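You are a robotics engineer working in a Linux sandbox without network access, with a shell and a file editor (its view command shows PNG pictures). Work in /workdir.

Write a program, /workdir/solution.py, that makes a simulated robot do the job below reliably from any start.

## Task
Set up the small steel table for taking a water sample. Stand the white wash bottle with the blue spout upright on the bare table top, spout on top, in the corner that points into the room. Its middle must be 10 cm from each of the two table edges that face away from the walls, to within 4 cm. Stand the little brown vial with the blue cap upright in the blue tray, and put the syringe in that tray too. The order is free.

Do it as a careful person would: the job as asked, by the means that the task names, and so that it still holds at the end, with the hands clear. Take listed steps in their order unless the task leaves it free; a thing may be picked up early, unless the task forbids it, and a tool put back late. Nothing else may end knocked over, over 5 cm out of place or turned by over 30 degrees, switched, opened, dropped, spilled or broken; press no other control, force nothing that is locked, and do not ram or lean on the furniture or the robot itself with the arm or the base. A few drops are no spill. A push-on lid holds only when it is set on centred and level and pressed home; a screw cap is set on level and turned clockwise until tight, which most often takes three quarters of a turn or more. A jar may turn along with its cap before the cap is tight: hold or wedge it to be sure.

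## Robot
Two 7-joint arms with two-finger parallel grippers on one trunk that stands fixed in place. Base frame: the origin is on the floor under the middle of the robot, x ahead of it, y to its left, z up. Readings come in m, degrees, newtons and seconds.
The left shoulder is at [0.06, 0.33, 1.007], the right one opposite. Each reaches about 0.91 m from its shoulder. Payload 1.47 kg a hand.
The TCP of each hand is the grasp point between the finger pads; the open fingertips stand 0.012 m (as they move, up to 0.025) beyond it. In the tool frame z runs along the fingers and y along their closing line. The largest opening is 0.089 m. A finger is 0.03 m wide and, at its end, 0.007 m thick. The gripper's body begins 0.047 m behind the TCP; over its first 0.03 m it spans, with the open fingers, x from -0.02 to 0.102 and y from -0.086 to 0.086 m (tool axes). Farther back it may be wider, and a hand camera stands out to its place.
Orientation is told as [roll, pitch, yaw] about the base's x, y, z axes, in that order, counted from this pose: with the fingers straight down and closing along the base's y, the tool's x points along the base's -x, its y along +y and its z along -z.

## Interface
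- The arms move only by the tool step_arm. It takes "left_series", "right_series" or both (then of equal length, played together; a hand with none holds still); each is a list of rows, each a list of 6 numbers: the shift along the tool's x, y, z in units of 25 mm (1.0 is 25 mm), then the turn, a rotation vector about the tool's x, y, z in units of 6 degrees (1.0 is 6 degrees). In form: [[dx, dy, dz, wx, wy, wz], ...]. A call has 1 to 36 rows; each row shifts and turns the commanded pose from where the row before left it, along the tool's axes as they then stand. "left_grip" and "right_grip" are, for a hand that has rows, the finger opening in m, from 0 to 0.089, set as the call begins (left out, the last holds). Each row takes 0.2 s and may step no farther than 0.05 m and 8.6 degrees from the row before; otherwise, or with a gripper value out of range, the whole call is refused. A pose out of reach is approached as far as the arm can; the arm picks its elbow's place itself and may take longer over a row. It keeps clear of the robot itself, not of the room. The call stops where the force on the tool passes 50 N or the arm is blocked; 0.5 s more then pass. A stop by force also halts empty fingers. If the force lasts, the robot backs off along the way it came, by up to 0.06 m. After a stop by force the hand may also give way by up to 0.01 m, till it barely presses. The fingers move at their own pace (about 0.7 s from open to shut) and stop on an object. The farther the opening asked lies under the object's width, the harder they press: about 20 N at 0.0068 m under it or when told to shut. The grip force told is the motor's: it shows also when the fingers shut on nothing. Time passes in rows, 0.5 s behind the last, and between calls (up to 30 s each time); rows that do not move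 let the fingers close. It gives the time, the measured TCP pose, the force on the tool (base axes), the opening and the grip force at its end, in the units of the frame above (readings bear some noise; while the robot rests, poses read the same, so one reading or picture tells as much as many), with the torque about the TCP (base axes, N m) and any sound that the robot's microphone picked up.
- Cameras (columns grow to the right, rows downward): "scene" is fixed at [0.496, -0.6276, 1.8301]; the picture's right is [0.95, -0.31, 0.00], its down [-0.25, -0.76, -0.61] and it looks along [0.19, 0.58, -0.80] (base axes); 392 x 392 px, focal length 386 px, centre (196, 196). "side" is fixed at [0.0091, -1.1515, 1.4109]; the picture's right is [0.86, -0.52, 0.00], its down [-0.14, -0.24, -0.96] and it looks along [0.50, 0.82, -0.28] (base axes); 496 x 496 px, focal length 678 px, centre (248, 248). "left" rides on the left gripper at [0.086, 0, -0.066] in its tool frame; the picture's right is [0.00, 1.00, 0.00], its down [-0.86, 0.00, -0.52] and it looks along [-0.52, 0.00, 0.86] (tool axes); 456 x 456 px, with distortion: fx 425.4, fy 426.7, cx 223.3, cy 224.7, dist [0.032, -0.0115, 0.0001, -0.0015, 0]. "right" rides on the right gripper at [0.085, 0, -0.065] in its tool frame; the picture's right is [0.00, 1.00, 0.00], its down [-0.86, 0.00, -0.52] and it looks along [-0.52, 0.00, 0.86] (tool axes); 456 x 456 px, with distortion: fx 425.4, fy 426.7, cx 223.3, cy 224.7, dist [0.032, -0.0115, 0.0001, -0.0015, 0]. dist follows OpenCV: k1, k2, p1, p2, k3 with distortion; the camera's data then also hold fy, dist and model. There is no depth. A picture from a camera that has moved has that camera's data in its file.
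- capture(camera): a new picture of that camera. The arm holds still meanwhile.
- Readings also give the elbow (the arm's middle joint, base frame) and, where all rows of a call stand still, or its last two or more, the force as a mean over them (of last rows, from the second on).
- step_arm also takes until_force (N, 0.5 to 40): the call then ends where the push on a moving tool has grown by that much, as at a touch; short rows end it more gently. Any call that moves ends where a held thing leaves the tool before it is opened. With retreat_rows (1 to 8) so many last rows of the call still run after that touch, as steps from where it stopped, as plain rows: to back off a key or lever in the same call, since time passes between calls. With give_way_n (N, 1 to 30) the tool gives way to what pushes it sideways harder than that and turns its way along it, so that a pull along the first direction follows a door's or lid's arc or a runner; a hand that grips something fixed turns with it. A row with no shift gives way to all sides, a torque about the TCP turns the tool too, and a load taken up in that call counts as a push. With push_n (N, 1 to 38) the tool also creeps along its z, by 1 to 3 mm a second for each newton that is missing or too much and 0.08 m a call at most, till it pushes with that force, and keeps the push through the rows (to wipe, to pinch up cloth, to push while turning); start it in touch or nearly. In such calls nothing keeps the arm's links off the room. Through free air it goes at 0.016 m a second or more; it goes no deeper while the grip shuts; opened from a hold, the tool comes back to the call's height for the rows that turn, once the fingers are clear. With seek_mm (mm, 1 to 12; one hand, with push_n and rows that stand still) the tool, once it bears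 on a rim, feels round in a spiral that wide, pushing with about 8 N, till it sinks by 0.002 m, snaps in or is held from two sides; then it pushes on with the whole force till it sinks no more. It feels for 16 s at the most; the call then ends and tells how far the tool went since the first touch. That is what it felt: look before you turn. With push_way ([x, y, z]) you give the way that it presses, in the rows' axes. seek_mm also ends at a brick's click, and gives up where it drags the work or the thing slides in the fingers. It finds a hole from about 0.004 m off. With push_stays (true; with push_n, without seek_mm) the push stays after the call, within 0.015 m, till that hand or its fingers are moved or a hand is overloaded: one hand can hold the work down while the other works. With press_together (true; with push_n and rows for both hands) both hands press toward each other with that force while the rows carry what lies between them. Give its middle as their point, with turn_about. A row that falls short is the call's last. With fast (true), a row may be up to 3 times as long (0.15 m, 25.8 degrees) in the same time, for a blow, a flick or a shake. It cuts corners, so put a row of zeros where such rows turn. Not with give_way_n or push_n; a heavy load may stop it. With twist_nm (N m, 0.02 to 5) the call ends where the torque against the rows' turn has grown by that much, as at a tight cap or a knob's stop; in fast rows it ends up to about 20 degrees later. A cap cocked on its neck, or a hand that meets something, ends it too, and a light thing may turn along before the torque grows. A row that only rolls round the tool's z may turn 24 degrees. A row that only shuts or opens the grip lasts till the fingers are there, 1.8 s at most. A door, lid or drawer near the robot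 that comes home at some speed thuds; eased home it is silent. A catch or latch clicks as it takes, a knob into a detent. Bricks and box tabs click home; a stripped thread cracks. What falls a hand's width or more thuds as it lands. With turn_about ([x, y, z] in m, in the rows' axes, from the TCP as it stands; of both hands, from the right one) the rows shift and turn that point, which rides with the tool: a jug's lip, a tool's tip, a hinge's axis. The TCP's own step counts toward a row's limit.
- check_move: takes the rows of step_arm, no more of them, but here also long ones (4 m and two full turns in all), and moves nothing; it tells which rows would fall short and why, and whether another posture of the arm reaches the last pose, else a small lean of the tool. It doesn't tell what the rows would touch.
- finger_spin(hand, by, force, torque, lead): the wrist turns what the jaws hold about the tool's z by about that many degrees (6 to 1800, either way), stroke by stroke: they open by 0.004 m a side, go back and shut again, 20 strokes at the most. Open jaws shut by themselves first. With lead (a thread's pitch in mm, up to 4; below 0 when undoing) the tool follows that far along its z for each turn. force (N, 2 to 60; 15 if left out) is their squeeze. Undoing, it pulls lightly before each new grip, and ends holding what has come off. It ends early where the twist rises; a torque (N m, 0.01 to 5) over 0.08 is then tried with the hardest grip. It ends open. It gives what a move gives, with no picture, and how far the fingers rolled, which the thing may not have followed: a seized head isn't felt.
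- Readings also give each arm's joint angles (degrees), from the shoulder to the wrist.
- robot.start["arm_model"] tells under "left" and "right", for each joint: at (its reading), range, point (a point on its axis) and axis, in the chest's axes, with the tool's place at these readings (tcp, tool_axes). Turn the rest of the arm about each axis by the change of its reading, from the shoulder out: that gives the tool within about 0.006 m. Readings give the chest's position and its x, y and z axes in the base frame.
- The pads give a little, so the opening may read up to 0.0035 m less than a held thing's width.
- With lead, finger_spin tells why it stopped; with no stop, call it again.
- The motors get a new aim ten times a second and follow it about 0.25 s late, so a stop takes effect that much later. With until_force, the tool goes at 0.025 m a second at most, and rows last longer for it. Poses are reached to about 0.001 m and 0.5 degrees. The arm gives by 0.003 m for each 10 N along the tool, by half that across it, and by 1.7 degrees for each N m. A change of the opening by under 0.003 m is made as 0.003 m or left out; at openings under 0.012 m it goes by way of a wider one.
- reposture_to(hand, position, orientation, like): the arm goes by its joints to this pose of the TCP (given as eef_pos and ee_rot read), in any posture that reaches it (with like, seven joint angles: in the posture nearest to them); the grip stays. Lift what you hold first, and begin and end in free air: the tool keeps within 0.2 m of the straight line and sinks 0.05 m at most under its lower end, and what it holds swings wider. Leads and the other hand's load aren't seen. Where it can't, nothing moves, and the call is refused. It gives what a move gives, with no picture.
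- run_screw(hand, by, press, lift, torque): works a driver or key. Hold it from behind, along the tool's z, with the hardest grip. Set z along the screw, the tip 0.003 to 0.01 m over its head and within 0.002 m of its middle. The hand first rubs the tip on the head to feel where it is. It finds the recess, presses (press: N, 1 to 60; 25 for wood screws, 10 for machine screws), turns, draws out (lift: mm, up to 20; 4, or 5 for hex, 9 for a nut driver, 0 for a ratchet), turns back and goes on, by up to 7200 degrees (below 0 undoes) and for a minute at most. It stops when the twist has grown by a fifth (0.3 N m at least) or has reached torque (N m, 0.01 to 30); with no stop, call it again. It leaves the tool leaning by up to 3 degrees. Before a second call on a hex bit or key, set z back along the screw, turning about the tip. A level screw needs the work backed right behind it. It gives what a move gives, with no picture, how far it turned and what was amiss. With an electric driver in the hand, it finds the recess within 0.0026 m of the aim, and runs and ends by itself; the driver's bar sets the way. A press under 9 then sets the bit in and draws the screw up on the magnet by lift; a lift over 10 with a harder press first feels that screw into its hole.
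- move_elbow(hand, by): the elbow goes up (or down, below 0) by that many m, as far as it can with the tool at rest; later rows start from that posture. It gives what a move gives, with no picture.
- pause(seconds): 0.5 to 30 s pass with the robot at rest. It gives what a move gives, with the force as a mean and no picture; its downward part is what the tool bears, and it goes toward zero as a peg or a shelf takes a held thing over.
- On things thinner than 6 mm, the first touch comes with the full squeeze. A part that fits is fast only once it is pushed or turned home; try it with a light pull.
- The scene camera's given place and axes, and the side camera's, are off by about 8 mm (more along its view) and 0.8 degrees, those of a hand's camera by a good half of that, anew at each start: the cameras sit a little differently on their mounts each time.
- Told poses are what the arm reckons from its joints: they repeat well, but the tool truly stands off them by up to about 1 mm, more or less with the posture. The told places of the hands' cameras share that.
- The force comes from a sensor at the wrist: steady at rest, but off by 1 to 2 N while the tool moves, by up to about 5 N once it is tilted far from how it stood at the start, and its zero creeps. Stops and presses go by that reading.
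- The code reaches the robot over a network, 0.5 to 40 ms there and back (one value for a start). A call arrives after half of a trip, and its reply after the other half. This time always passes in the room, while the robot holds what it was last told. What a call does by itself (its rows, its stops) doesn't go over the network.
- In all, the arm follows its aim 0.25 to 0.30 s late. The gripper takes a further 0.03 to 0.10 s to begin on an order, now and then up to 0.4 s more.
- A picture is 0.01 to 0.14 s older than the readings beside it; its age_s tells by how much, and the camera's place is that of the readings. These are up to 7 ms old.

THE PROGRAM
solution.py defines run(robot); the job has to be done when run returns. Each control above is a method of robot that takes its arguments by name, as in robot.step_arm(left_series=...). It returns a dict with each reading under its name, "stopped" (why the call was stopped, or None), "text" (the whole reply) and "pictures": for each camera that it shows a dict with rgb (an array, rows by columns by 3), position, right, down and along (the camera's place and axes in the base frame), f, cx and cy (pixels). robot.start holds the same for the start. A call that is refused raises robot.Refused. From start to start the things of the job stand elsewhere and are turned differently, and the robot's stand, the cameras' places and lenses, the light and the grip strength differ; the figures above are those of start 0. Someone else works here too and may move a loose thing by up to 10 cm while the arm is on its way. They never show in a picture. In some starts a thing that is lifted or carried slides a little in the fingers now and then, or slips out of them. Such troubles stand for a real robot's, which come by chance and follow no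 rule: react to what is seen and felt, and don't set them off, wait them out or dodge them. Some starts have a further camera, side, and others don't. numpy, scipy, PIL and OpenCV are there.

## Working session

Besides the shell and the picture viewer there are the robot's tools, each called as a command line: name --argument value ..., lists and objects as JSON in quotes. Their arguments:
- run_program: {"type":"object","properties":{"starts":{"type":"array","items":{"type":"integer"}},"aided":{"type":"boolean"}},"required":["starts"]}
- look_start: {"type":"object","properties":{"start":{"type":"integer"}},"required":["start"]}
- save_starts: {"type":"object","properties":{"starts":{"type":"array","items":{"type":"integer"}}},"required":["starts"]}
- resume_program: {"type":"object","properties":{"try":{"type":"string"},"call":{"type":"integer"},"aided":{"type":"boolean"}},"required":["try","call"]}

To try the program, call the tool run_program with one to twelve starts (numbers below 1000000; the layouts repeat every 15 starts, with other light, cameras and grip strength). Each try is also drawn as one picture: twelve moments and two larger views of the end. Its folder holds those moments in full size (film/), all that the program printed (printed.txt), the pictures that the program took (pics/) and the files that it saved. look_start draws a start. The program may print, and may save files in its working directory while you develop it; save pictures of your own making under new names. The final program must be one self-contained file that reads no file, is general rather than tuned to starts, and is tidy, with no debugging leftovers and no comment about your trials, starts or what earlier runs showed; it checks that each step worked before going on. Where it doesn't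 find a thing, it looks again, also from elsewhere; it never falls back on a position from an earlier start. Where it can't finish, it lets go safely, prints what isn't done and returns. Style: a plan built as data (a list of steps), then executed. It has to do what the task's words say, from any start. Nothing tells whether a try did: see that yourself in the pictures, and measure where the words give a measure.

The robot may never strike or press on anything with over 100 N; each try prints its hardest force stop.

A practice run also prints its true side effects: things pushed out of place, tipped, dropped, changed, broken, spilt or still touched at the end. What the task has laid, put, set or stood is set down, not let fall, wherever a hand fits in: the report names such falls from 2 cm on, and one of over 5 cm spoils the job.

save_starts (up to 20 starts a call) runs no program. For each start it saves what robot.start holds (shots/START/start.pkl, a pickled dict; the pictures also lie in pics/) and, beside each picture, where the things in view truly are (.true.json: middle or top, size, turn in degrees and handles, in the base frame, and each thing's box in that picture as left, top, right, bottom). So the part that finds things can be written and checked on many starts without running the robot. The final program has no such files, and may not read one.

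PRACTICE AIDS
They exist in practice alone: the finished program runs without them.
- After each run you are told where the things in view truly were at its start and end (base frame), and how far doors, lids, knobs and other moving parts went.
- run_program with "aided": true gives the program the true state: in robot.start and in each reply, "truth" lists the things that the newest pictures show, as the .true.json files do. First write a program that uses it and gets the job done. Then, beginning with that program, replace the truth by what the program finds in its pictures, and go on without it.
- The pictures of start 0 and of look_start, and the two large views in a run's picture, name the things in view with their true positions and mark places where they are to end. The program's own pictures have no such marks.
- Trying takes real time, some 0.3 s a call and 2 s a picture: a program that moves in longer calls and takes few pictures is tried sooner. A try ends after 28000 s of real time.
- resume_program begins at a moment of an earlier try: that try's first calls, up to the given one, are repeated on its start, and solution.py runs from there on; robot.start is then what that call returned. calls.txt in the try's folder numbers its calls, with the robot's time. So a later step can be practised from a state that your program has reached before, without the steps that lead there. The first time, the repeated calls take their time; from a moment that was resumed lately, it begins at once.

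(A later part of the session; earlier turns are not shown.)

```bash
cd /workdir && cat src/a_head.py src/c_arm.py src/f_body.py
```

```text
"""Set up the steel table for a water sample.

The wash bottle goes to the table's free corner, the vial and the syringe into the blue tray.
Things are found by fitting their shapes to camera pictures. Every move is rehearsed on a model of
the arms and the room before it is made, and checked by sight and feel afterwards.
Lengths are in m and angles in degrees; a pose is a 4 x 4 matrix in the base frame.
"""
from collections import namedtuple
from contextlib import suppress
from dataclasses import dataclass
from functools import cached_property
from itertools import chain, islice, product

import cv2
import numpy as np
from scipy.optimize import least_squares
from scipy.spatial.distance import cdist
from scipy.spatial.transform import Rotation

X, Y, Z = np.eye(3)
HANDS = ("left", "right")


class Setback(Exception):
    """A step went otherwise than planned; it can be planned anew and tried again."""


class Slip(Setback):
    """A carried thing slid down in the fingers, or left them."""


class NoWay(Exception):
    """No safe way was found as things stand."""


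# ------------------------------------------------------------------------------------------------
# Geometry
# ------------------------------------------------------------------------------------------------

def shift(offset):
    offset = np.asarray(offset, float)
    pose = np.tile(np.eye(4), offset.shape[:-1] + (1, 1))
    pose[..., :3, 3] = offset
    return pose


def turn(axis, degrees):
    angle = np.radians(np.asarray(degrees, float))[..., None, None]
    cross = np.cross(np.eye(3), axis)
    pose = np.tile(np.eye(4), angle.shape[:-2] + (1, 1))
    pose[..., :3, :3] += np.sin(angle) * cross + (1 - np.cos(angle)) * (cross @ cross)
    return pose


def apply(pose, points):
    """Points (k, 3) under one pose or many: (..., k, 3)."""
    return np.asarray(points) @ np.swapaxes(pose[..., :3, :3], -1, -2) + pose[..., None, :3, 3]


def place(pose):
    return pose[..., :3, 3]


def length(vector):
    return np.linalg.norm(vector, axis=-1)


def heading(vector):
    return np.degrees(np.arctan2(vector[..., 1], vector[..., 0]))


def grid(*axes):
    return np.array(list(product(*axes)), float)


def span(low, high, step):
    """Evenly spaced values from low to high, no more than a step apart."""
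    return np.linspace(low, high, int(np.ceil(max(high - low, 0) / step - 1e-6)) + 1)


def pieces_of(items, most=9):
    """Items split evenly into pieces of at most so many."""
    return np.array_split(items, -(-len(items) // most))


def turn_between(start, end):
    """The rotation vector from one pose to another, in the first one's axes."""
    return Rotation.from_matrix(start[:3, :3].T @ end[:3, :3]).as_rotvec(degrees=True)


def blend(start, end, part):
    """The pose, or poses, so far along the straight way from start to end."""
    part = np.asarray(part, float)[..., None]
    pose = shift(place(start) + part * (place(end) - place(start)))
    rotation = Rotation.from_rotvec(part * turn_between(start, end), degrees=True)
    pose[..., :3, :3] = start[:3, :3] @ rotation.as_matrix()
    return pose


def line(start, end):
    """The poses of a straight move, without its start."""
    count = max(length(place(end) - place(start)) / 0.015, length(turn_between(start, end)) / 5, 1)
    return blend(start, end, np.linspace(0, 1, int(np.ceil(count)) + 1)[1:])


@dataclass
class Solid:
    """A box, or a cylinder along its z, that is to be given a margin of room."""
    pose: np.ndarray
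    half: np.ndarray
    cylinder: bool = False
    colour: str = None
    margin: float = 0.0

    def at(self, pose, margin):
        return Solid(pose @ self.pose, self.half, self.cylinder, self.colour, margin)

    def distance(self, points):
        local = np.abs((points - place(self.pose)) @ self.pose[:3, :3])
        if self.cylinder:
            out = [np.hypot(local[..., 0], local[..., 1]) - self.half[0], local[..., 2] - self.half[2]]
        else:
            out = [local[..., i] - self.half[i] for i in range(3)]
        outside = np.sqrt(sum(np.maximum(side, 0) ** 2 for side in out))
        return outside + np.minimum(np.maximum.reduce(out), 0) - self.margin

    def hit(self, origins, rays):
        """How many times its own length each ray goes before it meets the solid; endless if it misses."""
        start, way = (origins - place(self.pose)) @ self.pose[:3, :3], rays @ self.pose[:3, :3] + 1e-12
        centre, reach = -start / way, np.abs(self.half / way)
        enter, leave = centre[..., 2] - reach[..., 2], centre[..., 2] + reach[..., 2]
        if self.cylinder:
            speed = np.hypot(way[..., 0], way[..., 1])
            nearest = -(start[..., 0] * way[..., 0] + start[..., 1] * way[..., 1]) / speed ** 2
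            inside = self.half[0] ** 2 - ((start[..., 0] * way[..., 1] - start[..., 1] * way[..., 0]) / speed) ** 2
            sides = [(nearest, np.sign(inside) * np.sqrt(np.abs(inside)) / speed)]
        else:
            sides = [(centre[..., i], reach[..., i]) for i in (0, 1)]
        for mean, half in sides:
            enter, leave = np.maximum(enter, mean - half), np.minimum(leave, mean + half)
        return np.where((enter < leave) & (leave > 0), enter, np.inf)


def box(low, high, colour=None):
    low, high = np.array(low, float), np.array(high, float)
    return Solid(shift((low + high) / 2), (high - low) / 2, False, colour)


def rod(start, end, radius, colour=None):
    start, end = np.array(start, float), np.array(end, float)
    way = end - start
    pose = shift((start + end) / 2) @ turn(Z, heading(way)) @ turn(Y, np.degrees(np.arccos(way[2] / length(way))))
    return Solid(pose, np.array([radius, radius, length(way) / 2]), True, colour)


def drum(bottom, top, radius, colour=None):
    return rod(bottom * Z, top * Z, radius, colour)


def tube(corners, radius, colour=None):
    return [rod(start, end, radius, colour) for start, end in zip(corners, corners[1:])]


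def balls_in(low, high, radius):
    """Balls (x, y, z, radius) that fill a box."""
    return grid(*(span(a + radius, b - radius, 1.8 * radius) for a, b in zip(low, high)), [radius])


def balls_along(start, end, radius):
    start, end = np.array(start, float), np.array(end, float)
    parts = span(0, 1, 1.2 * radius / max(length(end - start), 1e-6))[:, None]
    return np.c_[start + parts * (end - start), np.full(len(parts), radius)]


def clearance(centres, radii, solids):
    """The least room between balls (..., k, 3) and solids: (...). Far solids are passed over."""
    room = np.full(centres.shape[:-2], 0.2)
    if centres.size:
        low, high = centres.reshape(-1, 3).min(0), centres.reshape(-1, 3).max(0)
        for solid in solids:
            if solid.distance((low + high) / 2) < length(high - low) / 2 + np.max(radii) + 0.05:
                room = np.minimum(room, (solid.distance(centres) - radii).min(-1))
    return room


# ------------------------------------------------------------------------------------------------
# The arms
# ------------------------------------------------------------------------------------------------

WIDE_OPEN = 0.089
FINGERS_DOWN = np.diag([1.0, -1.0, -1.0, 1.0])      # with the hand's camera on the +x side
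CAMERA_PLACE = np.array([0.0855, 0.0, -0.0655])
CAMERA_WAY = np.array([-0.5165, 0.0, 0.8563])
FINGERTIPS_SEEN = np.array([0.0, 0.03, 0.113])       # the point between them, in the camera's axes
# The edges by which a fingertip shows in that camera, from the middle of the tip's inner edge.
FINGERTIP_EDGES = np.array([((-0.0148, 0, -0.016), (-0.0148, 0, -0.003)), ((-0.012, 0, -0.001), (0.012, 0, -0.001)),
                            ((0.015, 0.0025, -0.0013), (0.015, 0.0072, -0.0013)),
                            ((0.015, 0.0076, -0.003), (0.015, 0.0076, -0.017))])
WRIST_BACK, WRIST_OFFSET, WRIST_REACH = 0.247, 0.076, 0.642


def tool_turn(bearing, tilt):
    """Fingers down, then tilted to point towards a bearing, the camera on their upper side."""
    return turn(Z, bearing) @ turn(Y, -np.asarray(tilt)) @ FINGERS_DOWN


def fingertip(opening):
    """How far the fingertips stand beyond the TCP; they swing forward as they shut."""
    return np.sqrt(0.055 ** 2 - (opening / 2 - 0.009) ** 2) - 0.030


def finger_balls(opening):
    inner, tip = opening / 2, fingertip(opening)
    knuckle = (0, inner + 0.012, tip - 0.045)
    bend = (0, min(inner + 0.039, 0.076), tip - 0.078)
    finger = np.concatenate([balls_in((-0.015, inner, tip - 0.02), (0.015, inner + 0.007, tip), 0.0035),
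                             balls_in((-0.015, inner, tip - 0.045), (0.015, inner + 0.014, tip - 0.011), 0.007),
                             balls_along(knuckle, bend, 0.011), balls_along(bend, (0, 0.045, -0.08), 0.011)])
    return np.concatenate([finger, finger * [1, -1, 1, 1]])


HAND_BALLS = np.concatenate([
    balls_in((-0.021, -0.052, -0.08), (0.038, 0.052, -0.046), 0.012),       # body
    balls_in((-0.038, -0.052, -0.15), (0.038, 0.052, -0.075), 0.024),
    [(0, 0, -0.16, 0.047), (0, 0, -0.19, 0.052), (0, 0, -0.225, 0.056), (0, 0, -0.26, 0.056)],     # wrist
    balls_in((-0.06, -0.022, -0.123), (-0.03, 0.022, -0.077), 0.012),       # block on the back
    balls_along((0.04, 0, -0.122), (0.08, 0, -0.095), 0.01),                # camera and its stalk
    [(0.092, 0, -0.082, 0.026)]])


def hand_balls(opening):
    return np.concatenate([finger_balls(opening), HAND_BALLS])


def is_untwisted(joints):
    """Whether neither the upper arm nor the forearm is rolled far about its own length."""
    return abs(joints[2]) < 85 and abs(joints[4]) < 70


class Arm:
    """One arm's kinematics. Joint angles come in rows: (n, 7)."""

    def __init__(self, name, start):
        model = start["arm_model"][name]
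        chest = shift(start["chest position"])
        chest[:3, :3] = np.transpose(start["chest axes"])
        self.name = name
        self.at = np.array(model["at"])
        self.low, self.high = np.transpose(model["range"])
        self.axes = np.array(model["axis"]) @ chest[:3, :3].T
        self.axes /= length(self.axes)[:, None]
        self.points = apply(chest, model["point"])
        self.tool = chest @ shift(model["tcp"])
        self.tool[:3, :3] = Rotation.from_matrix(chest[:3, :3] @ np.transpose(model["tool_axes"])).as_matrix()
        self.shoulder = self.points[1]

    def frames(self, joints):
        """The tool's poses, and the joints' axes and points."""
        moved = np.eye(4)
        axes, points = np.empty((2, len(joints), 7, 3))
        for i, (axis, point) in enumerate(zip(self.axes, self.points)):
            swing = turn(axis, joints[:, i] - self.at[i])
            swing[:, :3, 3] = point - swing[:, :3, :3] @ point
            moved = moved @ swing
            axes[:, i] = moved[:, :3, :3] @ axis
            points[:, i] = moved[:, :3, :3] @ point + place(moved)
        return moved @ self.tool, axes, points

    def approach(self, joints, targets, freedom=1.0, damping=1e-5):
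        """One least-squares step towards the targets, and how far off they were."""
        tool, axes, points = self.frames(joints)
        jacobian = np.concatenate([np.cross(axes, place(tool)[:, None] - points), axes], -1) * np.c_[freedom]
        twist = Rotation.from_matrix(targets[:, :3, :3] @ np.swapaxes(tool[:, :3, :3], 1, 2)).as_rotvec()
        error = np.c_[place(targets) - place(tool), twist]
        gram = np.swapaxes(jacobian, 1, 2) @ jacobian + damping * np.eye(6)
        change = np.degrees(jacobian @ np.linalg.solve(gram, error[..., None]))[..., 0] * freedom
        change /= np.maximum(np.abs(change).max(1, keepdims=True) / 25, 1)
        return joints + change, length(error * [1, 1, 1, 0.2, 0.2, 0.2])

    def stretch(self, poses):
        """How far the wrist is from the shoulder."""
        way = poses[..., :3, 2]
        back = place(poses) - WRIST_BACK * way - self.shoulder
        along = (back * way).sum(-1)
        return np.hypot(along, length(back - along[..., None] * way) - WRIST_OFFSET)

    def in_range(self, joints):
        return ((joints > self.low + 3) & (joints < self.high - 3)).all(-1)

    def solve(self, poses, elbow=0.0):
        """Postures for poses with the elbow up, or swung aside by an angle, and which of them are good."""
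        bearing = heading(place(poses) - WRIST_BACK * poses[:, :3, 2] - self.shoulder)
        local = turn(Z, -bearing) @ poses
        tilt = np.degrees(np.arctan2(local[:, 0, 2], -local[:, 2, 2]))
        joints = np.tile([0.0, 0.0, elbow, 90.0, 0.0, 0.0, 0.0], (len(poses), 1))
        joints[:, 0] = bearing * np.sign(self.axes[0, 2]) - elbow
        joints[:, 5] = 90 - tilt
        tool, axes, _ = self.frames(joints)
        rest = np.swapaxes(tool, 1, 2)[:, :3, :3] @ poses[:, :3, :3]
        joints[:, 6] = heading(rest[:, :, 0]) * np.sign((axes[:, 6] * tool[:, :3, 2]).sum(-1))
        for _ in range(16):
            joints, error = self.approach(joints, poses, np.array([1, 1, 0.2, 1, 0.6, 1, 1]), 1e-4)
        return joints, (error < 0.001) & self.in_range(joints)

    def follow(self, joints, path):
        """The postures that the arm takes along a path, or None if it can't follow it smoothly."""
        postures = [np.array(joints, float)[None]]
        if self.stretch(path).max() > max(WRIST_REACH, self.stretch(self.frames(postures[0])[0])[0]):
            return None
        for pose in path[:, None]:
            joints = postures[-1]
            for _ in range(3):
                joints, error = self.approach(joints, pose)
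            if error[0] > 0.002 or np.abs(joints - postures[-1]).max() > 11 or not self.in_range(joints)[0]:
                return None
            postures.append(joints)
        return np.concatenate(postures[1:])

    def link_balls(self, joints):
        """Balls that enclose the links from the shoulder to the wrist: centres (n, k, 3) and radii."""
        _, axes, points = self.frames(joints)
        shoulder, upper, elbow, wrist = (points[:, i] for i in (1, 2, 3, 5))
        forearm = axes[:, 4] * np.sign(((wrist - elbow) * axes[:, 4]).sum(-1, keepdims=True))
        knuckle, outward = wrist - 0.265 * forearm, np.sign(self.shoulder[1]) * axes
        balls = [(shoulder + part * (upper - shoulder), 0.07) for part in (0, 0.25, 0.5, 0.75, 1)]
        balls += [(shoulder + side * 0.05 * axes[:, 1], 0.065) for side in (-1, 1)]
        balls += [(elbow - 0.04 * outward[:, 3], 0.06), (wrist - 0.03 * outward[:, 5], 0.064)]
        balls += [(elbow + part * (knuckle - elbow) + 0.07 * outward[:, 3], 0.058) for part in (0, 0.5, 1)]
        balls += [(wrist - back * forearm, 0.066) for back in span(0, 0.31, 0.04)]
        balls += [(wrist - back * forearm + 0.05 * outward[:, 5], 0.064) for back in (0, 0.045, 0.09, 0.135)]
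        return np.stack([centre for centre, _ in balls], 1), np.array([radius for _, radius in balls])

    def awkwardness(self, joints):
        """A cost for postures near the joints' ends, stretched or folded, or with a wrist that may flip."""
        near_end = np.clip(1 - np.minimum(joints - self.low, self.high - joints) / 25, 0, 1).max(-1)
        stretched = np.clip((self.stretch(self.frames(joints)[0]) - 0.6) / 0.04, 0, None) ** 2
        straight = np.clip(1 - np.abs(joints[:, 5]) / 25, 0, 1)
        sideways = np.abs(joints[:, 4]) / 60 * (1 + straight)
        folded = np.clip((joints[:, 3] - 152) / 15, 0, None) ** 2
        return near_end + 0.7 * stretched + folded + straight ** 2 + sideways ** 2 + (joints[:, 6] / 180) ** 2


# ------------------------------------------------------------------------------------------------
# Driving the robot
# ------------------------------------------------------------------------------------------------

ROW_SHIFT, ROW_TURN, MOST_ROWS = 0.025, 6.0, 36


class Body:
    """The robot's controls and its latest readings."""

    def __init__(self, robot):
        self.robot = robot
        self.readings = robot.start
        self.arms = {hand: Arm(hand, robot.start) for hand in HANDS}

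    def tool(self, hand):
        pose = shift(self.readings[f"{hand}_eef_pos"])
        attitude = Rotation.from_euler("xyz", self.readings[f"{hand}_ee_rot"], degrees=True)
        pose[:3, :3] = attitude.as_matrix() * [-1, 1, -1]
        return pose

    def joints(self, hand):
        return np.array(self.readings[f"{hand}_joint angles"], float)

    def opening(self, hand):
        return self.readings[f"{hand}_gripper_width"]

    def squeeze(self, hand):
        return self.readings[f"{hand}_finger_force"]

    def support(self, hand):
        """The upward force on the tool."""
        return self.readings[f"{hand}_wrist_force"][2]

    def call(self, control, **arguments):
        try:
            self.readings = getattr(self.robot, control)(**arguments)
        except self.robot.Refused as refusal:
            raise Setback(f"a move was refused: {refusal}") from refusal

    def step(self, hand, rows, **options):
        """Runs rows, and tells why they were stopped, if they were."""
        self.call("step_arm", **{f"{hand}_series": np.round(rows, 5).tolist()}, **options)
        return self.readings["stopped"]

    def grip(self, hand, opening):
        self.step(hand, np.zeros((1, 6)), **{f"{hand}_grip": float(opening)})

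    def follow(self, hand, path, pace=0.04, **options):
        """Moves along a path, by at most the pace (m) a row. Tells why it was stopped, if it was."""
        corners = np.concatenate([self.tool(hand)[None], path])
        effort = [max(length(place(b) - place(a)) / pace, length(turn_between(a, b)) / min(200 * pace + 2, 8), 1e-6)
                  for a, b in zip(corners, corners[1:])]
        done = np.r_[0, np.cumsum(effort)]
        speeds = np.ones(int(np.ceil(done[-1])) + (2 if done[-1] > 3 else 0))
        if done[-1] > 3:
            speeds[[0, -1]], speeds[[1, -2]] = 1 / 3, 2 / 3
        marks = np.interp(np.cumsum(speeds) / speeds.sum() * done[-1], done, np.arange(len(done)))
        poses = [blend(corners[i], corners[i + 1], mark - i) for mark in marks for i in [min(int(mark), len(path) - 1)]]
        for batch in pieces_of(poses, MOST_ROWS):
            starts = np.concatenate([self.tool(hand)[None], batch[:-1]])
            rows = [np.r_[place(np.linalg.inv(a) @ b) / ROW_SHIFT, turn_between(a, b) / ROW_TURN]
                    for a, b in zip(starts, batch)]
            stopped = self.step(hand, rows, **options)
            if stopped:
                return stopped
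        return None

    def reposture(self, hand, joints):
        """Takes a posture. Tells why that failed, if it did."""
        tool = self.arms[hand].frames(joints[None])[0][0]
        attitude = Rotation.from_matrix(tool[:3, :3] * [-1, 1, -1]).as_euler("xyz", degrees=True)
        self.call("reposture_to", hand=hand, position=place(tool).tolist(), orientation=attitude.tolist(),
                  like=joints.tolist())
        astray = np.abs(self.joints(hand) - joints).max() > 60
        return self.readings["stopped"] or ("the arm took another posture" if astray else None)

    def swing(self, hand, postures, least_pieces=1):
        """Moves by the joints, in pieces short enough to keep to the rehearsed way. A refused piece is split."""
        pieces = int(np.ceil((np.abs(postures[-1] - self.joints(hand)) / [35, 35, 25, 35, 20, 45, 75]).max()))
        for piece in np.array_split(postures, np.clip(pieces, least_pieces, len(postures))):
            try:
                stopped = self.reposture(hand, piece[-1])
            except Setback:
                if len(piece) == 1:
                    raise
                stopped = self.swing(hand, piece, 2)
            if stopped:
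                return stopped
        return None

    def move(self, hand, route, pace=0.04, **options):
        """Follows a route and makes sure that the hand got to the end of each leg."""
        for leg in route:
            if leg.ndim == 2:
                end = self.arms[hand].frames(leg[-1:])[0][0]
                stopped = np.abs(leg[-1] - self.joints(hand)).max() > 1 and self.swing(hand, leg)
            else:
                end = leg[-1]
                stopped = not self.is_at(hand, end, 0.0015, 0.7) and self.follow(hand, leg, pace, **options)
                if not stopped and not self.is_at(hand, end, 0.005, 2.0) and self.is_at(hand, end, 0.03, 10.0):
                    stopped = self.follow(hand, line(self.tool(hand), end), 0.005, **options)
            if stopped or not self.is_at(hand, end, 0.008, 3.0):
                raise Setback(f"the {hand} hand didn't get there: {stopped or 'it fell short'}")

    def is_at(self, hand, pose, within, within_turn):
        tool = self.tool(hand)
        return length(place(tool) - place(pose)) < within and length(turn_between(tool, pose)) < within_turn

    def picture(self, camera):
        return self.robot.capture(camera=camera)["pictures"][camera]
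```

```bash
cd /workdir && cat src/e_plan.py
```

```text
# ------------------------------------------------------------------------------------------------
# Planning
# ------------------------------------------------------------------------------------------------

COMFORT = 0.025                             # more room than this earns nothing
HOVERS = ((0.30, 0.0), (0.38, 0.0), (0.30, 0.07), (0.30, 0.14), (0.48, 0.0))    # the empty hand's height and way aside
TUCK = np.array([0, -25, 0, 10, 0, 15, 0])  # of the joints, to pass higher and closer to the trunk
ELBOWS = (0.0, 40.0, -40.0, 75.0, -75.0)
LOOK_BACK = 0.07                            # the hand looks at a thing from this far before its grasp

# grasp: the tool's pose in the thing's frame; opening: of the fingers on the way in and out; heights: to carry it at.
Hold = namedtuple("Hold", "hand name grasp width opening elbow heights", defaults=[ANY_HEIGHT])
Transfer = namedtuple("Transfer", "hold goal target cost")
# Spots to set a thing down on, what each costs, whether it is to stand there, or else which way it had best lie.
Target = namedtuple("Target", "spots costs upright bearing", defaults=[None])


def other_hand(hand):
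    return HANDS[hand == "left"]


def crampedness(room):
    return 2.0 * np.clip(1 - room / COMFORT, 0, None) ** 2


def backed_off(tool, distance=LOOK_BACK):
    """The tool drawn back, half-way between straight up and along its fingers."""
    way = Z - tool[..., :3, 2]
    return shift(distance * way / length(way)[..., None]) @ tool


def stays_clear(room):
    """Whether a move keeps its margins, or at least gets no closer than it begins."""
    return room.min() >= min(room[0] - 0.001, 0)


class Planner:
    """Finds moves that are in reach and clear of everything.

    A route is a list of legs; a leg is a row of tool poses, or of postures for a move by the joints.
    """

    def __init__(self, body, world):
        self.body, self.world = body, world
        self.attempts = []          # (hand, tool pose) of the grasps tried so far

    def room_to_other_arm(self, hand, centres, radii):
        other = other_hand(hand)
        links, link_radii = self.body.arms[other].link_balls(self.body.joints(other)[None])
        others = np.r_[links[0], apply(self.body.tool(other), [(0.02, 0, -0.04), (0.02, 0, -0.11), (0, 0, -0.2)])]
        gaps = cdist(centres.reshape(-1, 3), others) - np.r_[link_radii, 0.1, 0.1, 0.08] - 0.05
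        return (gaps.min(1).reshape(centres.shape[:-1]) - radii).min(-1)

    def arm_room(self, hand, postures, solids):
        centres, radii = self.body.arms[hand].link_balls(postures)
        return np.minimum(clearance(centres, radii, solids), self.room_to_other_arm(hand, centres, radii))

    def hand_room(self, hand, tools, opening, solids):
        balls = hand_balls(opening)
        centres = apply(tools, balls[:, :3])
        return np.minimum(clearance(centres, balls[:, 3], solids),
                          self.room_to_other_arm(hand, centres[..., ::5, :], balls[::5, 3]))

    def rehearse(self, hand, joints, route, opening, solids, hold=None):
        """The posture in which a route ends, or None if it is out of reach or touches anything."""
        arm = self.body.arms[hand]
        postures = np.array(joints)[None]
        for leg in route:
            more = leg if leg.ndim == 2 else arm.follow(postures[-1], leg)
            if more is None:
                return None
            postures = np.r_[postures, more]
        tools, surfaces = arm.frames(postures)[0], self.world.surfaces()
        rooms = [self.hand_room(hand, tools, opening, solids), self.hand_room(hand, tools, opening, surfaces) + 0.001,
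                 self.arm_room(hand, postures, solids + surfaces)]
        if hold:
            rooms.append(room_around(hold.name, tools @ np.linalg.inv(hold.grasp), solids))
        return postures[-1] if all(map(stays_clear, rooms)) else None

    def is_clear(self, hand, joints, route, opening, solids):
        return self.rehearse(hand, joints, route, opening, solids) is not None

    # The empty hand

    def drawn_in(self, hand, tool, reach=WRIST_REACH):
        """The tool drawn towards the shoulder as far as the reach needs it."""
        arm = self.body.arms[hand]
        inward = turn(Z, heading(arm.shoulder - place(tool)))[:3, 0]
        options = shift(np.arange(0, 0.4, 0.005)[:, None] * inward) @ tool
        return options[np.argmax(arm.stretch(options) < reach)]

    def raised(self, hand, tool, height, aside):
        """The tool lifted to a height and moved aside from the back wall."""
        lift = max(TABLE_HEIGHT + height - place(tool)[2], 0) * Z - aside * self.world.table[:3, 1]
        return self.drawn_in(hand, shift(lift) @ tool, WRIST_REACH - 0.012)

    def rises(self, hand, tool, joints, opening, solids):
        """Clear ways up from a pose to above everything on the table, as (path, last posture)."""
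        for height, aside in HOVERS:
            path = line(tool, self.raised(hand, tool, height, aside))
            posture = self.rehearse(hand, joints, [path], opening, solids)
            if posture is not None:
                yield path, posture

    def ways_up(self, hand, opening, solids):
        """A few clear ways up from where the hand is: straight ones, or else by raising the arm at the shoulder."""
        joints = self.body.joints(hand)
        yield from islice(self.rises(hand, self.body.tool(hand), joints, opening, solids), 3)
        for angle in (15, 30):
            postures = joints - np.outer(span(0, angle, 2.5)[1:], np.eye(7)[1])
            if self.body.arms[hand].in_range(postures[-1]) and self.is_clear(hand, joints, [postures], opening, solids):
                yield postures, postures[-1]

    def descents(self, hand, target, opening, solids, elbow):
        """Clear ways down to a pose from above everything on the table, as (first posture, path, last posture)."""
        arm = self.body.arms[hand]
        for (height, aside), from_below in product(HOVERS, (True, False)):
            above = self.raised(hand, target, height, aside)
            postures, (good,) = arm.solve((target if from_below else above)[None], elbow)
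            if good and from_below:
                postures = arm.follow(postures[0], line(target, above))
            if good and postures is not None and is_untwisted(postures[-1]):
                last = self.rehearse(hand, postures[-1], [line(above, target)], opening, solids)
                if last is not None and is_untwisted(last) and self.arm_room(hand, postures[-1:], solids) > 0:
                    yield postures[-1], line(above, target), last

    def travel(self, hand, target, opening, solids, elbow=0.0):
        """A route up, across above everything on the table, and down to a pose; also its last posture."""
        arm, airspace = self.body.arms[hand], [AIRSPACE.at(self.world.table, 0.005)]
        for arrived, descent, end in self.descents(hand, target, opening, solids, elbow):
            for rise, risen in self.ways_up(hand, opening, solids):
                for stops in ([risen, arrived], [risen, (risen + arrived) / 2 + TUCK, arrived]):
                    across = [np.linspace(a, b, int(np.abs(b - a).max() / 2.5) + 2)[1:]
                              for a, b in zip(stops, stops[1:])]
                    if (stays_clear(self.hand_room(hand, arm.frames(np.concatenate(across))[0], opening, airspace))
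                            and self.is_clear(hand, risen, across, opening, solids)):
                        return [rise, *across, descent], end
        raise NoWay(f"the {hand} hand has no clear way")

    def best_travel(self, hand, targets, costs, solids):
        """The route for the open hand to the cheapest of the targets that can be reached, or None."""
        arm = self.body.arms[hand]
        near = arm.stretch(targets) < WRIST_REACH - 0.01
        if near.any():
            targets, costs = targets[near], costs[near]
            postures, good = arm.solve(targets)
            room = np.minimum(self.arm_room(hand, postures, solids), self.hand_room(hand, targets, WIDE_OPEN, solids))
            costs = np.where(good & (room > 0), costs + arm.awkwardness(postures) + crampedness(room / 2), np.inf)
            for i in np.argsort(costs)[:min(np.isfinite(costs).sum(), 10)]:
                with suppress(NoWay):
                    return self.travel(hand, targets[i], WIDE_OPEN, solids)[0]
        return None

    def rest_route(self, hand, solids):
        """A route to a pose high by the shoulder, away from the walls and from the other arm's work."""
        arm = self.body.arms[hand]
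        bearing, out, up = grid(span(-90, 90, 10), (0.24, 0.3), (0.3, 0.38)).T
        targets = shift(arm.shoulder) @ turn(Z, bearing) @ shift(np.c_[out, 0 * out, up]) @ tool_turn(0, 10)
        other = self.body.arms[other_hand(hand)].shoulder
        lanes = np.concatenate([np.linspace(other, spot, 12) for spot in apply(self.world.table, POSTS * 0.7)])
        aside = cdist(place(targets)[:, :2], lanes[:, :2]).min(1)
        free = clearance(place(targets)[:, None], 0.2, self.world.fixtures()) + 0.2
        costs = -6 * np.minimum(aside, 0.35) - 12 * np.minimum(free, 0.2) + 0.3 * (bearing / 90) ** 2
        return self.best_travel(hand, targets, costs, solids)

    def view_route(self, hand, spot, distance, slant, side, solids):
        """A route to look at a spot, if possible so slanted from straight above and so far from the side."""
        arm = self.body.arms[hand]
        swivel, tilt, far = grid(span(-45, 45, 15), span(21, 81, 10), distance * np.array([1, 1.15, 1.3, 1.6])).T
        tools = tool_turn(heading(spot - arm.shoulder) + swivel, tilt)
        targets = shift(spot) @ tools @ shift(-CAMERA_PLACE - far[:, None] * CAMERA_WAY)
        costs = ((tilt - 31 - slant) / 25) ** 2 + 3 * (far / distance - 1) + ((swivel - side) / 40) ** 2
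        return self.best_travel(hand, targets, costs, solids)

    # Taking and setting down

    def grasps(self, name):
        """Ways to take a thing, as (tool poses, width, opening, costs) for each of its grips."""
        shape, pose = SHAPES[name], self.world.things[name]
        ground = self.world.ground([middle(name, pose)])[0]
        if is_upright(pose):
            around, tilt = grid(np.arange(0, 360, 15), span(-30, 80, 10)).T
            grips, costs = shape.standing_grips, ((tilt - 35) / 60) ** 2
        else:
            roll, pitch, flip = grid(span(-24, 24, 8), span(-60, 60, 10), (0, 1)).T
            around = heading(-pose[2, :3]) + roll + 180 * flip
            tilt = (90 + pitch) * (1 - 2 * flip)
            grips, costs = shape.lying_grips, (pitch / 50) ** 2 + (roll / 14) ** 2
        for grip, (slack, tight) in product(grips, ((0.03, 0.0), (0.018, 0.4))):
            opening = min(grip.width + slack, WIDE_OPEN)
            if tight and opening > WIDE_OPEN - 0.003:
                continue
            tools = pose @ shift(grip.along * Z) @ tool_turn(around, tilt) @ shift(-0.007 * Z)
            # The fingers are drawn back till they clear the ground; their pads must still pass the axis.
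            balls = np.concatenate([finger_balls(opening), finger_balls(grip.width)])
            lowest = (apply(tools, balls[:, :3])[..., 2] - balls[:, 3]).min(1)
            back = np.maximum(ground + 0.002 - lowest, 0) / np.maximum(-tools[:, 2, 2], 0.1)
            tools = tools @ shift(-back[:, None] * Z)
            sine, cosine = np.abs(np.sin(np.radians(tilt))), np.abs(np.cos(np.radians(tilt)))
            good = (fingertip(grip.width) - 0.007 - back) * sine + 0.012 * cosine > 0.003
            yield tools[good], grip.width, opening, costs[good] + grip.cost + tight

    def appraise(self, hand, tools, opening, solids):
        """The costs of hand poses at a thing, endless where they can't be taken or left, and the elbows."""
        arm = self.body.arms[hand]
        costs, elbows = np.full(len(tools), np.inf), np.zeros(len(tools))
        both = np.stack([tools, backed_off(tools)])
        keep = np.flatnonzero((arm.stretch(both).max(0) < WRIST_REACH - 0.003) & (tools[:, 2, 2] < 0.05))
        if len(keep):
            room = self.hand_room(hand, both[:, keep], opening, solids).min(0)
            clear = (room > 0) & (self.hand_room(hand, tools[keep], opening, self.world.surfaces()) > 0)
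            keep, room = keep[clear], room[clear]
        for elbow in ELBOWS:
            if not len(keep):
                break
            postures, good = arm.solve(tools[keep], elbow)
            links = self.arm_room(hand, postures, solids + self.world.surfaces())
            cost = arm.awkwardness(postures) + crampedness(np.minimum(room, links)) + (elbow / 90) ** 2
            better = good & (links > 0) & (cost < np.minimum(costs[keep], 8))
            costs[keep[better]], elbows[keep[better]] = cost[better], elbow
            if elbow == 0:
                hemmed_in = good & (links < COMFORT)
                keep, room = keep[hemmed_in], room[hemmed_in]
        return costs, elbows

    def can_close_in(self, hand, name, tools, width, opening):
        """Whether the hand passes the thing itself on its way to these grasps, and as the fingers near the grip."""
        itself = self.world.solids_of(name, 0.003)
        way_in = np.stack([backed_off(tools, back) for back in (0, 0.02, 0.045)])
        return np.minimum(self.hand_room(hand, way_in, opening, itself).min(0),
                          self.hand_room(hand, tools, width + 0.012, itself)) > 0

    def mistrust(self, hand, tools):
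        """A cost for grasps like those that were tried at the same place before, and so must have gone wrong."""
        return sum(1.0 * (length(place(tools - tried)) < 0.03) * (tools[:, :3, 2] @ tried[:3, 2] > 0.95)
                   for used, tried in self.attempts if used == hand)

    def holds(self, name, hand):
        """Workable holds on a thing, as (cost, hold), the cheapest first."""
        others, itself = self.world.obstacles(without=name), self.world.solids_of(name, 0.003)
        inverse = np.linalg.inv(self.world.things[name])
        found = []
        for tools, width, opening, costs in self.grasps(name):
            keep = self.can_close_in(hand, name, tools, width, opening)
            tools, costs = tools[keep], costs[keep]
            palm_room = clearance(apply(tools, HAND_BALLS[:, :3]), HAND_BALLS[:, 3], itself)
            more, elbows = self.appraise(hand, tools, opening, others)
            costs = costs + more + crampedness(2 * palm_room) + self.mistrust(hand, tools)
            found += [(cost, Hold(hand, name, inverse @ tool, width, opening, elbow))
                      for cost, tool, elbow in zip(costs, tools, elbows) if np.isfinite(cost)]
        return sorted(found, key=lambda entry: entry[0])

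    def goals(self, hold, target):
        """Workable poses in which to set a held thing down, as (cost, pose), the cheapest first."""
        name, arm = hold.name, self.body.arms[hold.hand]
        solids = self.world.obstacles(without=name)
        index, yaw = grid(range(len(target.spots)), np.arange(0, 360, 15)).T
        spots, costs = target.spots[index.astype(int)], target.costs[index.astype(int)]
        if target.bearing is not None:
            costs = costs + 4 * np.sin(np.radians(yaw - target.bearing)) ** 2
        if target.upright:
            poses = standing(spots, yaw)
        else:
            now = self.world.things[name]
            poses = lying(name, spots, yaw) @ turn(Z, -heading(-now[2, :3]))
        tools = poses @ hold.grasp
        # The likeliest poses, with room around them and the fingers pointing away, are examined closely.
        outward = turn(Z, heading(place(tools) - arm.shoulder))
        guess = costs + 8 * (tools[:, :3, 2] * outward[:, :3, 1]).sum(-1) ** 2
        guess += crampedness(clearance(spots[:, None] + 0.04 * Z, 0.05, solids) / 2)
        guess -= 0.3 * (tools[:, :3, 0] * outward[:, :3, 0]).sum(-1)
        keep = np.flatnonzero(arm.stretch(tools) < WRIST_REACH - 0.003)
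        keep = keep[np.argsort(guess[keep])[:300]]
        room = room_around(name, poses[keep], solids)
        keep, room = keep[room > 0.004], room[room > 0.004]
        costs = costs[keep] + crampedness(room) + self.appraise(hold.hand, tools[keep], hold.opening, solids)[0]
        return [(costs[i], poses[keep[i]]) for i in np.argsort(costs) if np.isfinite(costs[i])]

    def spare_goals(self, transfer):
        yield from (goal for _, goal in self.goals(transfer.hold, transfer.target)[:36:3])

    def lifted(self, hold, tools, height):
        """The tools raised or lowered till the foot of the held thing is at a height over the table."""
        balls = SHAPES[hold.name].balls
        foot = apply(tools @ np.linalg.inv(hold.grasp), balls[:, :3])[..., 2].min(-1)
        return shift((TABLE_HEIGHT + height - foot)[..., None] * Z) @ tools

    def lanes(self, name, start, end):
        """Ways over the table from one spot to another, as rows of corners: straight, bent, or around the tray."""
        world, aside = self.world, turn(Z, heading(end - start))[:3, 1]
        bends = [[start + part * (end - start) + side * out * aside]
                 for out, side, part in chain([(0, 0, 0.5)], product((0.05, 0.1, 0.16), (1, -1), (0.5, 0.2, 0.8)))]
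        if "tray" in world.things and not world.in_tray([start, end]).any():
            for gap, way in product((0.02, 0.009), (1, -1)):
                corners = (TRAY_HALF + SHAPES[name].girth + gap) * [(1, 1, 0), (-1, 1, 0), (-1, -1, 0), (1, -1, 0)]
                corners = apply(world.things["tray"], corners[::way])
                bends += [np.roll(corners, first, 0)[:count] for first, count in product(range(4), (2, 3))]
        lanes = [np.vstack([start, *bend, end]) * [1, 1, 0] for bend in bends]
        return sorted(lanes, key=lambda lane: length(np.diff(lane, axis=0)).sum())

    def keeps_over_table(self, lane, inset):
        edge = (TABLE_HALF - np.abs(apply(np.linalg.inv(self.world.table), lane)))[:, :2].min(1)
        return edge.min() > min(edge[0], edge[-1], inset) - 0.005

    def crossings(self, hold, start, end):
        """Level paths on which the held thing and the hand pass everything: low, roomy and short ones first."""
        solids, held = self.world.obstacles(without=hold.name), np.linalg.inv(hold.grasp)
        lanes = self.lanes(hold.name, middle(hold.name, start @ held), middle(hold.name, end @ held))
        for height, (wanted, inset) in product(hold.heights, ((0.01, 0.06), (0.0, 0.06), (0.0, 0.03))):
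            first, last = self.lifted(hold, np.stack([start, end]), height)
            if place(last)[2] < place(end)[2] + 0.005 or (height > LOW and inset < 0.06):
                continue
            found = 0
            for lane in (lane for lane in lanes if self.keeps_over_table(lane, inset)):
                done = np.r_[0, np.cumsum(length(np.diff(lane, axis=0)) + 1e-6)]
                corners = blend(first, last, done / done[-1])
                corners = shift(lane - middle(hold.name, corners @ held) * [1, 1, 0]) @ corners
                path = self.lifted(hold, np.concatenate([line(a, b) for a, b in zip(corners, corners[1:])]), height)
                room = room_around(hold.name, path @ held, solids)
                if (room.min() >= min(wanted, room[0], room[-1])
                        and stays_clear(self.hand_room(hold.hand, path, hold.width, solids))):
                    yield first, path
                    found += 1
                    if found == 2:
                        break

    def carry(self, hold, start, joints, goal):
        """A route that lifts the held thing, takes it across and lowers it where the hand can leave it; or None."""
        hand, solids, end = hold.hand, self.world.obstacles(without=hold.name), goal @ hold.grasp
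        for first, path in islice(self.crossings(hold, start, end), 8):
            route = [line(start, first), path, line(path[-1], end)]
            posture = self.rehearse(hand, joints, route, hold.width, solids, hold)
            if posture is not None:
                posture = self.rehearse(hand, posture, [line(end, backed_off(end))], hold.opening, solids)
                leaves = posture is not None and any(self.rises(hand, backed_off(end), posture, hold.opening, solids))
                return route if leaves else None
        return None

    def grasp_and_carry(self, hold, start, joints, goals):
        """From a pose before a thing: the first of the goals that it can be carried to, and the route."""
        grasp = self.world.things[hold.name] @ hold.grasp
        joints = self.rehearse(hold.hand, joints, [line(start, grasp)], hold.opening,
                               self.world.obstacles(without=hold.name))
        if joints is not None and self.can_close_in(hold.hand, hold.name, grasp, hold.width, hold.opening):
            for goal in goals:
                route = self.carry(hold, grasp, joints, goal)
                if route:
                    return goal, route
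        raise NoWay(f"the {hold.name} can't be taken and carried like that")

    def options(self, name, target):
        """Pairs of a hold and a goal that are each workable in themselves, as transfers."""
        for hand in HANDS:
            # Holds that differ only by a turn about a standing thing's axis share their goals.
            kinds = {}
            for cost, hold in self.holds(name, hand):
                lean = hold.grasp[2] if target.upright else hold.grasp[:3, :3]
                kinds.setdefault((lean.round(2) + 0.0).tobytes(), []).append((cost, hold))
            for alike in list(kinds.values())[:40]:
                like = alike[0][1]
                goals = self.goals(like, target)
                for (cost, hold), (goal_cost, goal) in product(alike[:3], goals[:1] + goals[5:30:12]):
                    goal = goal @ turn(Z, heading(like.grasp[:3, 1]) - heading(hold.grasp[:3, 1]))
                    yield Transfer(hold, goal, target, cost + goal_cost)

    def first_feasible(self, options, heights):
        """The first of the transfers that passes its rehearsal with the thing carried at one of these heights."""
        hopeless, rehearsals = [], 0
        for option in options:
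            if any(option.hold is other for other in hopeless):
                continue
            hold = option.hold._replace(heights=heights)
            before, joints = backed_off(self.world.things[hold.name] @ hold.grasp), None
            with suppress(NoWay):
                _, joints = self.travel(hold.hand, before, hold.opening, self.world.obstacles(), hold.elbow)
                self.grasp_and_carry(hold, before, joints, [option.goal])
                return option._replace(hold=hold)
            if joints is None or rehearsals > 12:
                hopeless.append(option.hold)
            rehearsals += 1
            if rehearsals > 60:
                break
        return None

    def transfer(self, name, target, most_cost=np.inf):
        """The best way to take a thing and set it down on the target, or None."""
        options = sorted(self.options(name, target), key=lambda option: option.cost)
        for lift in SHAPES[name].lifts:
            found = self.first_feasible([one for one in options if one.cost + lift.cost < most_cost], lift.heights)
            if found:
                return found._replace(cost=found.cost + lift.cost)
        return None
```

```bash
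cd /workdir && cat src/g_work.py src/h_worker.py
```

```text
# ------------------------------------------------------------------------------------------------
# Choosing what to do next
# ------------------------------------------------------------------------------------------------

Step = namedtuple("Step", "name where upright undone")

EASY, BEARABLE = 2.5, 5.0                               # costs of a transfer
STAGING_PLACES = grid((-0.12, 0.1), (-0.15, 0.0), [0])  # in the open, on the robot's side of the table


def target_of(world, step):
    if step.where == "tray":
        spots = apply(world.things["tray"], grid(span(-0.12, 0.12, 0.02), span(-0.07, 0.07, 0.0175), [TRAY_FLOOR]))
        return Target(spots, np.zeros(len(spots)), step.upright)
    offsets = grid((-0.015, 0, 0.015), (-0.015, 0, 0.015), [0])
    return Target(apply(world.table, BOTTLE_SPOT + offsets), 60 * length(offsets), step.upright)


def target_near(planner, spot, upright):
    """Spots near a given one and out of the bottle's way. What lies there is to point at an arm's shoulder."""
    world = planner.world
    shoulder = min((arm.shoulder for arm in planner.body.arms.values()), key=lambda at: length(at - spot))
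    spots = apply(world.table, grid(span(-0.28, 0.28, 0.035), span(-0.21, 0.21, 0.035), [0]))
    spots = spots[world.in_tray(spots, 0.02) if world.in_tray([spot])[0] else ~world.in_tray(spots, -0.02)]
    spots[:, 2] = world.ground(spots)
    in_the_way = length(spots - apply(world.table, [BOTTLE_SPOT])) < 0.11
    costs = 6 * length(spots - spot) + 1.0 * in_the_way
    return Target(spots, costs, upright, None if upright else heading(spot - shoulder))


def is_done(world, step):
    pose = world.things.get(step.name)
    if pose is None or (step.upright and not is_upright(pose)):
        return False
    if step.where == "tray":
        return world.in_tray(ends(step.name, pose)).all()
    return np.abs(place(np.linalg.inv(world.table) @ pose) - BOTTLE_SPOT)[:2].max() < 0.025


def by_way_of_table(planner, step, most_cost):
    """A transfer to a free spot, from which the thing can be taken on to its place, or at least be stood up."""
    world, name = planner.world, step.name
    now = world.things[name]
    here = middle(name, now)
    places = sorted(apply(world.table, STAGING_PLACES), key=lambda spot: length(spot - here))
    stances = [step.upright]
    if step.upright and not is_upright(now):
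        places, stances = [here] + places, [True, False]
    best = None
    for upright, spot in product(stances, places):
        first = planner.transfer(name, target_near(planner, spot, upright))
        if first:
            world.things[name] = first.goal
            target = target_of(world, step) if upright == step.upright else target_near(planner, spot, True)
            second = planner.transfer(name, target, most_cost)
            world.things[name] = now
            if second:
                best, most_cost = first, second.cost
                if second.cost < EASY:
                    break
    return best


def easiest_transfer(planner, steps):
    """The first step's transfer that is easy now, else the least hard one, else one by way of the table."""
    options = []
    for step in steps:
        transfer = planner.transfer(step.name, target_of(planner.world, step))
        if transfer and transfer.cost < EASY:
            return transfer
        if transfer:
            options.append(transfer)
    best = min(options, key=lambda transfer: transfer.cost, default=None)
    if best and best.cost < BEARABLE:
        return best
    detours = (by_way_of_table(planner, step, BEARABLE if best else np.inf) for step in steps)
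    return next(filter(None, detours), best)


def next_transfer(planner, steps):
    """What to do now, or None. Things that share a place keep the plan's order if they can: the first needs room."""
    behind = [step for i, step in enumerate(steps) if step.where in [earlier.where for earlier in steps[:i]]]
    ahead = [step for step in steps if step not in behind]
    return easiest_transfer(planner, ahead) or easiest_transfer(planner, behind)


# ------------------------------------------------------------------------------------------------
# Doing the job
# ------------------------------------------------------------------------------------------------

PLAN = [Step("syringe", "tray", False, "the syringe isn't in the tray"),
        Step("vial", "tray", True, "the vial doesn't stand in the tray"),
        Step("bottle", "corner", True, "the wash bottle doesn't stand in the free corner")]

# A spot on the table to look at: from how far, how slanted from straight above, and from how far aside.
Lookout = namedtuple("Lookout", "x y distance slant side")
SURVEY = [Lookout(x, y, 0.48, slant, 0) for x in (-0.17, 0.17) for y, slant in ((-0.12, 0), (0.14, 0), (0.02, 25))]
SECOND_SURVEY = [Lookout(x, y, 0.42, 10, side)
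                 for x, side in ((-0.22, -30), (0.0, 30), (0.22, 30)) for y in (-0.17, 0.19)]

MOST_ROUNDS = 30
CARRY_PACE = 0.015          # m a row
SQUEEZE = 0.004             # the fingers go only so far under a thing's width, so they can't flick it away
HELD, TOUCHED = 2.0, 0.6    # grip forces, N
BORNE = 2.5                 # N by which the table pushes up on a thing that has slid down onto it


class Worker:
    """Carries the plan out, step by step, and checks each one."""

    def __init__(self, robot):
        self.body, self.world = Body(robot), World()
        self.planner, self.sight = Planner(self.body, self.world), Sight(self.body, self.world)
        self.resting = set()
        self.slipped = set()        # things that left the fingers by themselves, and are to be set down anew

    # Looking around

    def find_table(self):
        """A first fix on the table. If the first pictures don't give it, the hands turn their cameras."""
        pictures = self.body.robot.start["pictures"]
        views = [View(picture) for camera, picture in pictures.items() if camera != "side"]
        for _ in range(4):
            if self.sight.find_table(views):
                return
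            for hand, roll in zip(HANDS, (-40, 40)):
                tool = self.body.tool(hand)
                self.body.follow(hand, line(tool, tool @ turn(Z, roll)), until_force=8.0)
            views += [View(self.body.picture(camera)) for camera in pictures]
        raise NoWay("the table wasn't found")

    def keep_out(self):
        """What the hands avoid while it isn't sure where the things are."""
        return self.world.obstacles() + [AIRSPACE.at(self.world.table, 0.0)]

    def rest(self, *hands):
        """Takes hands out of the way, and opens them."""
        for hand in hands:
            if hand not in self.resting:
                route = self.planner.rest_route(hand, self.world.obstacles())
                if route:
                    self.body.move(hand, route)
                    self.body.grip(hand, WIDE_OPEN)
                    self.resting.add(hand)

    def look_from(self, lookouts):
        """Views from the lookouts, each by the nearest hand that gets there."""
        views = []
        for lookout in lookouts:
            spot = apply(self.world.table, [(lookout.x, lookout.y, 0)])[0]
            for hand in sorted(HANDS, key=lambda hand: length(self.body.arms[hand].shoulder - spot)):
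                self.rest(other_hand(hand))
                route = self.planner.view_route(hand, spot, *lookout[2:], self.keep_out())
                if route:
                    self.resting.discard(hand)
                    self.body.move(hand, route)
                    views.append(self.sight.view(hand))
                    break
        return views

    def survey(self):
        """Finds all the things anew. What stays in doubt is looked for again from elsewhere, then given up."""
        self.rest(*HANDS)
        views = self.look_from(SURVEY)
        self.sight.calibrate(views)
        fits = {name: self.sight.find(name, views) for name in SHAPES}
        for name in SHAPES:
            if PLAUSIBLE <= fits[name] < SURE:
                x, y, _ = apply(np.linalg.inv(self.world.table), [middle(name, self.world.things[name])])[0]
                views += self.look_from([Lookout(x, y, 0.38, 20, side) for side in (-30, 30)])
                fits[name] = self.sight.find(name, views)
        if min(fits.values()) < PLAUSIBLE:
            views += self.look_from(SECOND_SURVEY)
            for name in SHAPES:
                if fits[name] < PLAUSIBLE and self.sight.find(name, views) < PLAUSIBLE:
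                    self.world.things.pop(name, None)
        self.rest(*HANDS)

    # Moving a thing

    def look_at(self, transfer, leeway):
        """Checks on the thing that is to be taken, and adapts the transfer if it is turned otherwise than thought."""
        hold, things = transfer.hold, self.world.things
        before, view = things[hold.name], self.sight.view(hold.hand)
        self.sight.check(hold.name, view, leeway)
        self.sight.check_others(hold.name, view)
        spin = turn(Z, heading((np.linalg.inv(before) @ things[hold.name])[:3, 0]))
        return transfer._replace(hold=hold._replace(grasp=spin.T @ hold.grasp), goal=transfer.goal @ spin)

    def approach(self, transfer):
        """Brings the open hand before the thing, looking on the way."""
        hold = transfer.hold
        before = backed_off(self.world.things[hold.name] @ hold.grasp)
        route, _ = self.planner.travel(hold.hand, before, hold.opening, self.world.obstacles(), hold.elbow)
        self.resting.discard(hold.hand)
        self.body.grip(hold.hand, hold.opening)
        self.body.move(hold.hand, route[:-1])
        joints = self.body.joints(hold.hand)
        if not self.planner.is_clear(hold.hand, joints, route[-1:], hold.opening, self.world.obstacles()):
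            raise NoWay(f"the {hold.hand} arm came out in a posture that leaves no way down")
        for descent in pieces_of(route[-1]):
            transfer = self.look_at(transfer, 0.015)
            self.body.move(hold.hand, [descent], 0.03)
        return self.look_at(transfer, 0.012)

    def take(self, transfer):
        """Closes the fingers on the thing. Gives its goal, and the route to it."""
        body, hold = self.body, transfer.hold
        hand, name = hold.hand, hold.name
        grasp = self.world.things[name] @ hold.grasp
        body.move(hand, [line(body.tool(hand), backed_off(grasp, 0.055))], 0.02)
        goals = chain([transfer.goal], self.planner.spare_goals(transfer))
        goal, route = self.planner.grasp_and_carry(hold, body.tool(hand), body.joints(hand), goals)
        for stop in (backed_off(grasp, 0.03), grasp):
            body.move(hand, [line(body.tool(hand), stop)], 0.005, until_force=6.0)
            self.sight.check(name, self.sight.view(hand), 0.012)
        body.grip(hand, hold.width - SQUEEZE)
        if not self.has(hold):
            raise Setback(f"the fingers didn't close on the {name}")
        return goal, route

    def has(self, hold):
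        body = self.body
        return abs(body.opening(hold.hand) - hold.width) < 0.005 and body.squeeze(hold.hand) > HELD

    def carry(self, hold, legs):
        """Moves the held thing piece by piece, and feels after each that it is there and hangs free."""
        body, hand = self.body, hold.hand
        keeps_level = body.tool(hand)[2, :3] @ legs[-1][-1, 2, :3] > 0.99      # else the force's zero shifts
        hanging = body.support(hand)
        for piece in chain(*map(pieces_of, legs)):
            body.move(hand, [piece], CARRY_PACE)
            if not self.has(hold):
                raise Slip(f"the {hold.name} slipped out")
            if keeps_level and body.support(hand) > hanging + BORNE:
                raise Slip(f"the {hold.name} slid down in the fingers")
            hanging = min(hanging, body.support(hand))

    def feel_down(self, hand, end):
        """Lowers the hand till what it holds touches; tells how far above the expected pose that was."""
        for _ in range(2):
            self.body.follow(hand, line(self.body.tool(hand), shift(-0.008 * Z) @ end), 0.0015, until_force=3.0)
            early = place(self.body.tool(hand) - end)[2]
            if early < 0.004 or self.body.squeeze(hand) < TOUCHED:
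                break
        return early

    def set_down(self, hold, end):
        """Lowers the thing onto its place. It may have slid in the fingers, so the last part is felt."""
        tool, slide = self.body.tool(hold.hand), SHAPES[hold.name].slide
        if self.world.in_tray([place(end)])[0]:
            self.world.things[hold.name] = tool @ np.linalg.inv(hold.grasp)
            self.sight.check_others(hold.name, self.sight.view(hold.hand))
        if place(tool - end)[2] > slide + 0.005:
            self.body.move(hold.hand, [line(tool, shift(slide * Z) @ end)], 0.005, until_force=6.0)
        if self.feel_down(hold.hand, end) > slide - 0.002 or not self.has(hold):
            raise Setback(f"the {hold.name} didn't come down as it should")

    def deliver(self, hold, route):
        """Carries the thing and sets it down. If that fails, it is put back; if it slides, it is lowered at once."""
        body, hand = self.body, hold.hand
        start = body.tool(hand)
        try:
            self.carry(hold, route[:2])
            self.set_down(hold, route[2][-1])
        except Setback as trouble:
            self.slipped.add(hold.name)
            if self.has(hold) and not isinstance(trouble, Slip):
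                way = np.concatenate([route[0][-1:], *route[1:]])
                with suppress(Setback):
                    self.carry(hold, [way[np.argmin(length(place(way - body.tool(hand))))::-1]])
            if body.squeeze(hand) > TOUCHED:
                self.feel_down(hand, shift(place(start - body.tool(hand)) * Z) @ body.tool(hand))
            raise
        self.slipped.discard(hold.name)

    def let_go(self, hold):
        tool = self.body.tool(hold.hand)
        self.body.grip(hold.hand, hold.opening)
        self.body.move(hold.hand, [line(tool, self.planner.drawn_in(hold.hand, backed_off(tool)))], 0.015)

    def move_thing(self, transfer):
        name, hand = transfer.hold.name, transfer.hold.hand
        transfer = self.approach(transfer)
        try:
            goal, route = self.take(transfer)
            self.deliver(transfer.hold, route)
            self.world.things[name] = goal
        finally:
            self.let_go(transfer.hold)
        self.sight.check(name, self.sight.view(hand), 0.025)
        self.rest(hand)

    # The whole job

    def open_steps(self, plan):
        """The steps that are left and whose things have been found."""
        things = self.world.things
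        return [step for step in plan if (step.name in self.slipped or not is_done(self.world, step))
                and step.name in things and (step.where != "tray" or "tray" in things)]

    def work(self, plan):
        """Does the steps one by one. After a setback, and when all seems done, the whole table is looked over."""
        self.find_table()
        surveyed = trusted = False
        for _ in range(MOST_ROUNDS):
            try:
                if not trusted:
                    self.survey()
                    surveyed = trusted = True
                transfer = next_transfer(self.planner, self.open_steps(plan))
                if transfer is None and surveyed:
                    return
                surveyed, trusted = False, False
                if transfer:
                    attempt = transfer.hold.hand, self.world.things[transfer.hold.name] @ transfer.hold.grasp
                    self.planner.attempts.append(attempt)
                    self.move_thing(transfer)
                    trusted = True
            except (Setback, NoWay) as trouble:
                print(f"Trying anew: {trouble}.")
        self.rest(*HANDS)


def run(robot):
    worker = Worker(robot)
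    try:
        worker.work(PLAN)
    except (Setback, NoWay) as trouble:
        print(f"Stopped: {trouble}.")
    left = [step.undone for step in PLAN if not is_done(worker.world, step)]
    print("Not done: " + "; ".join(left) + "." if left else "The table is set up.")
```

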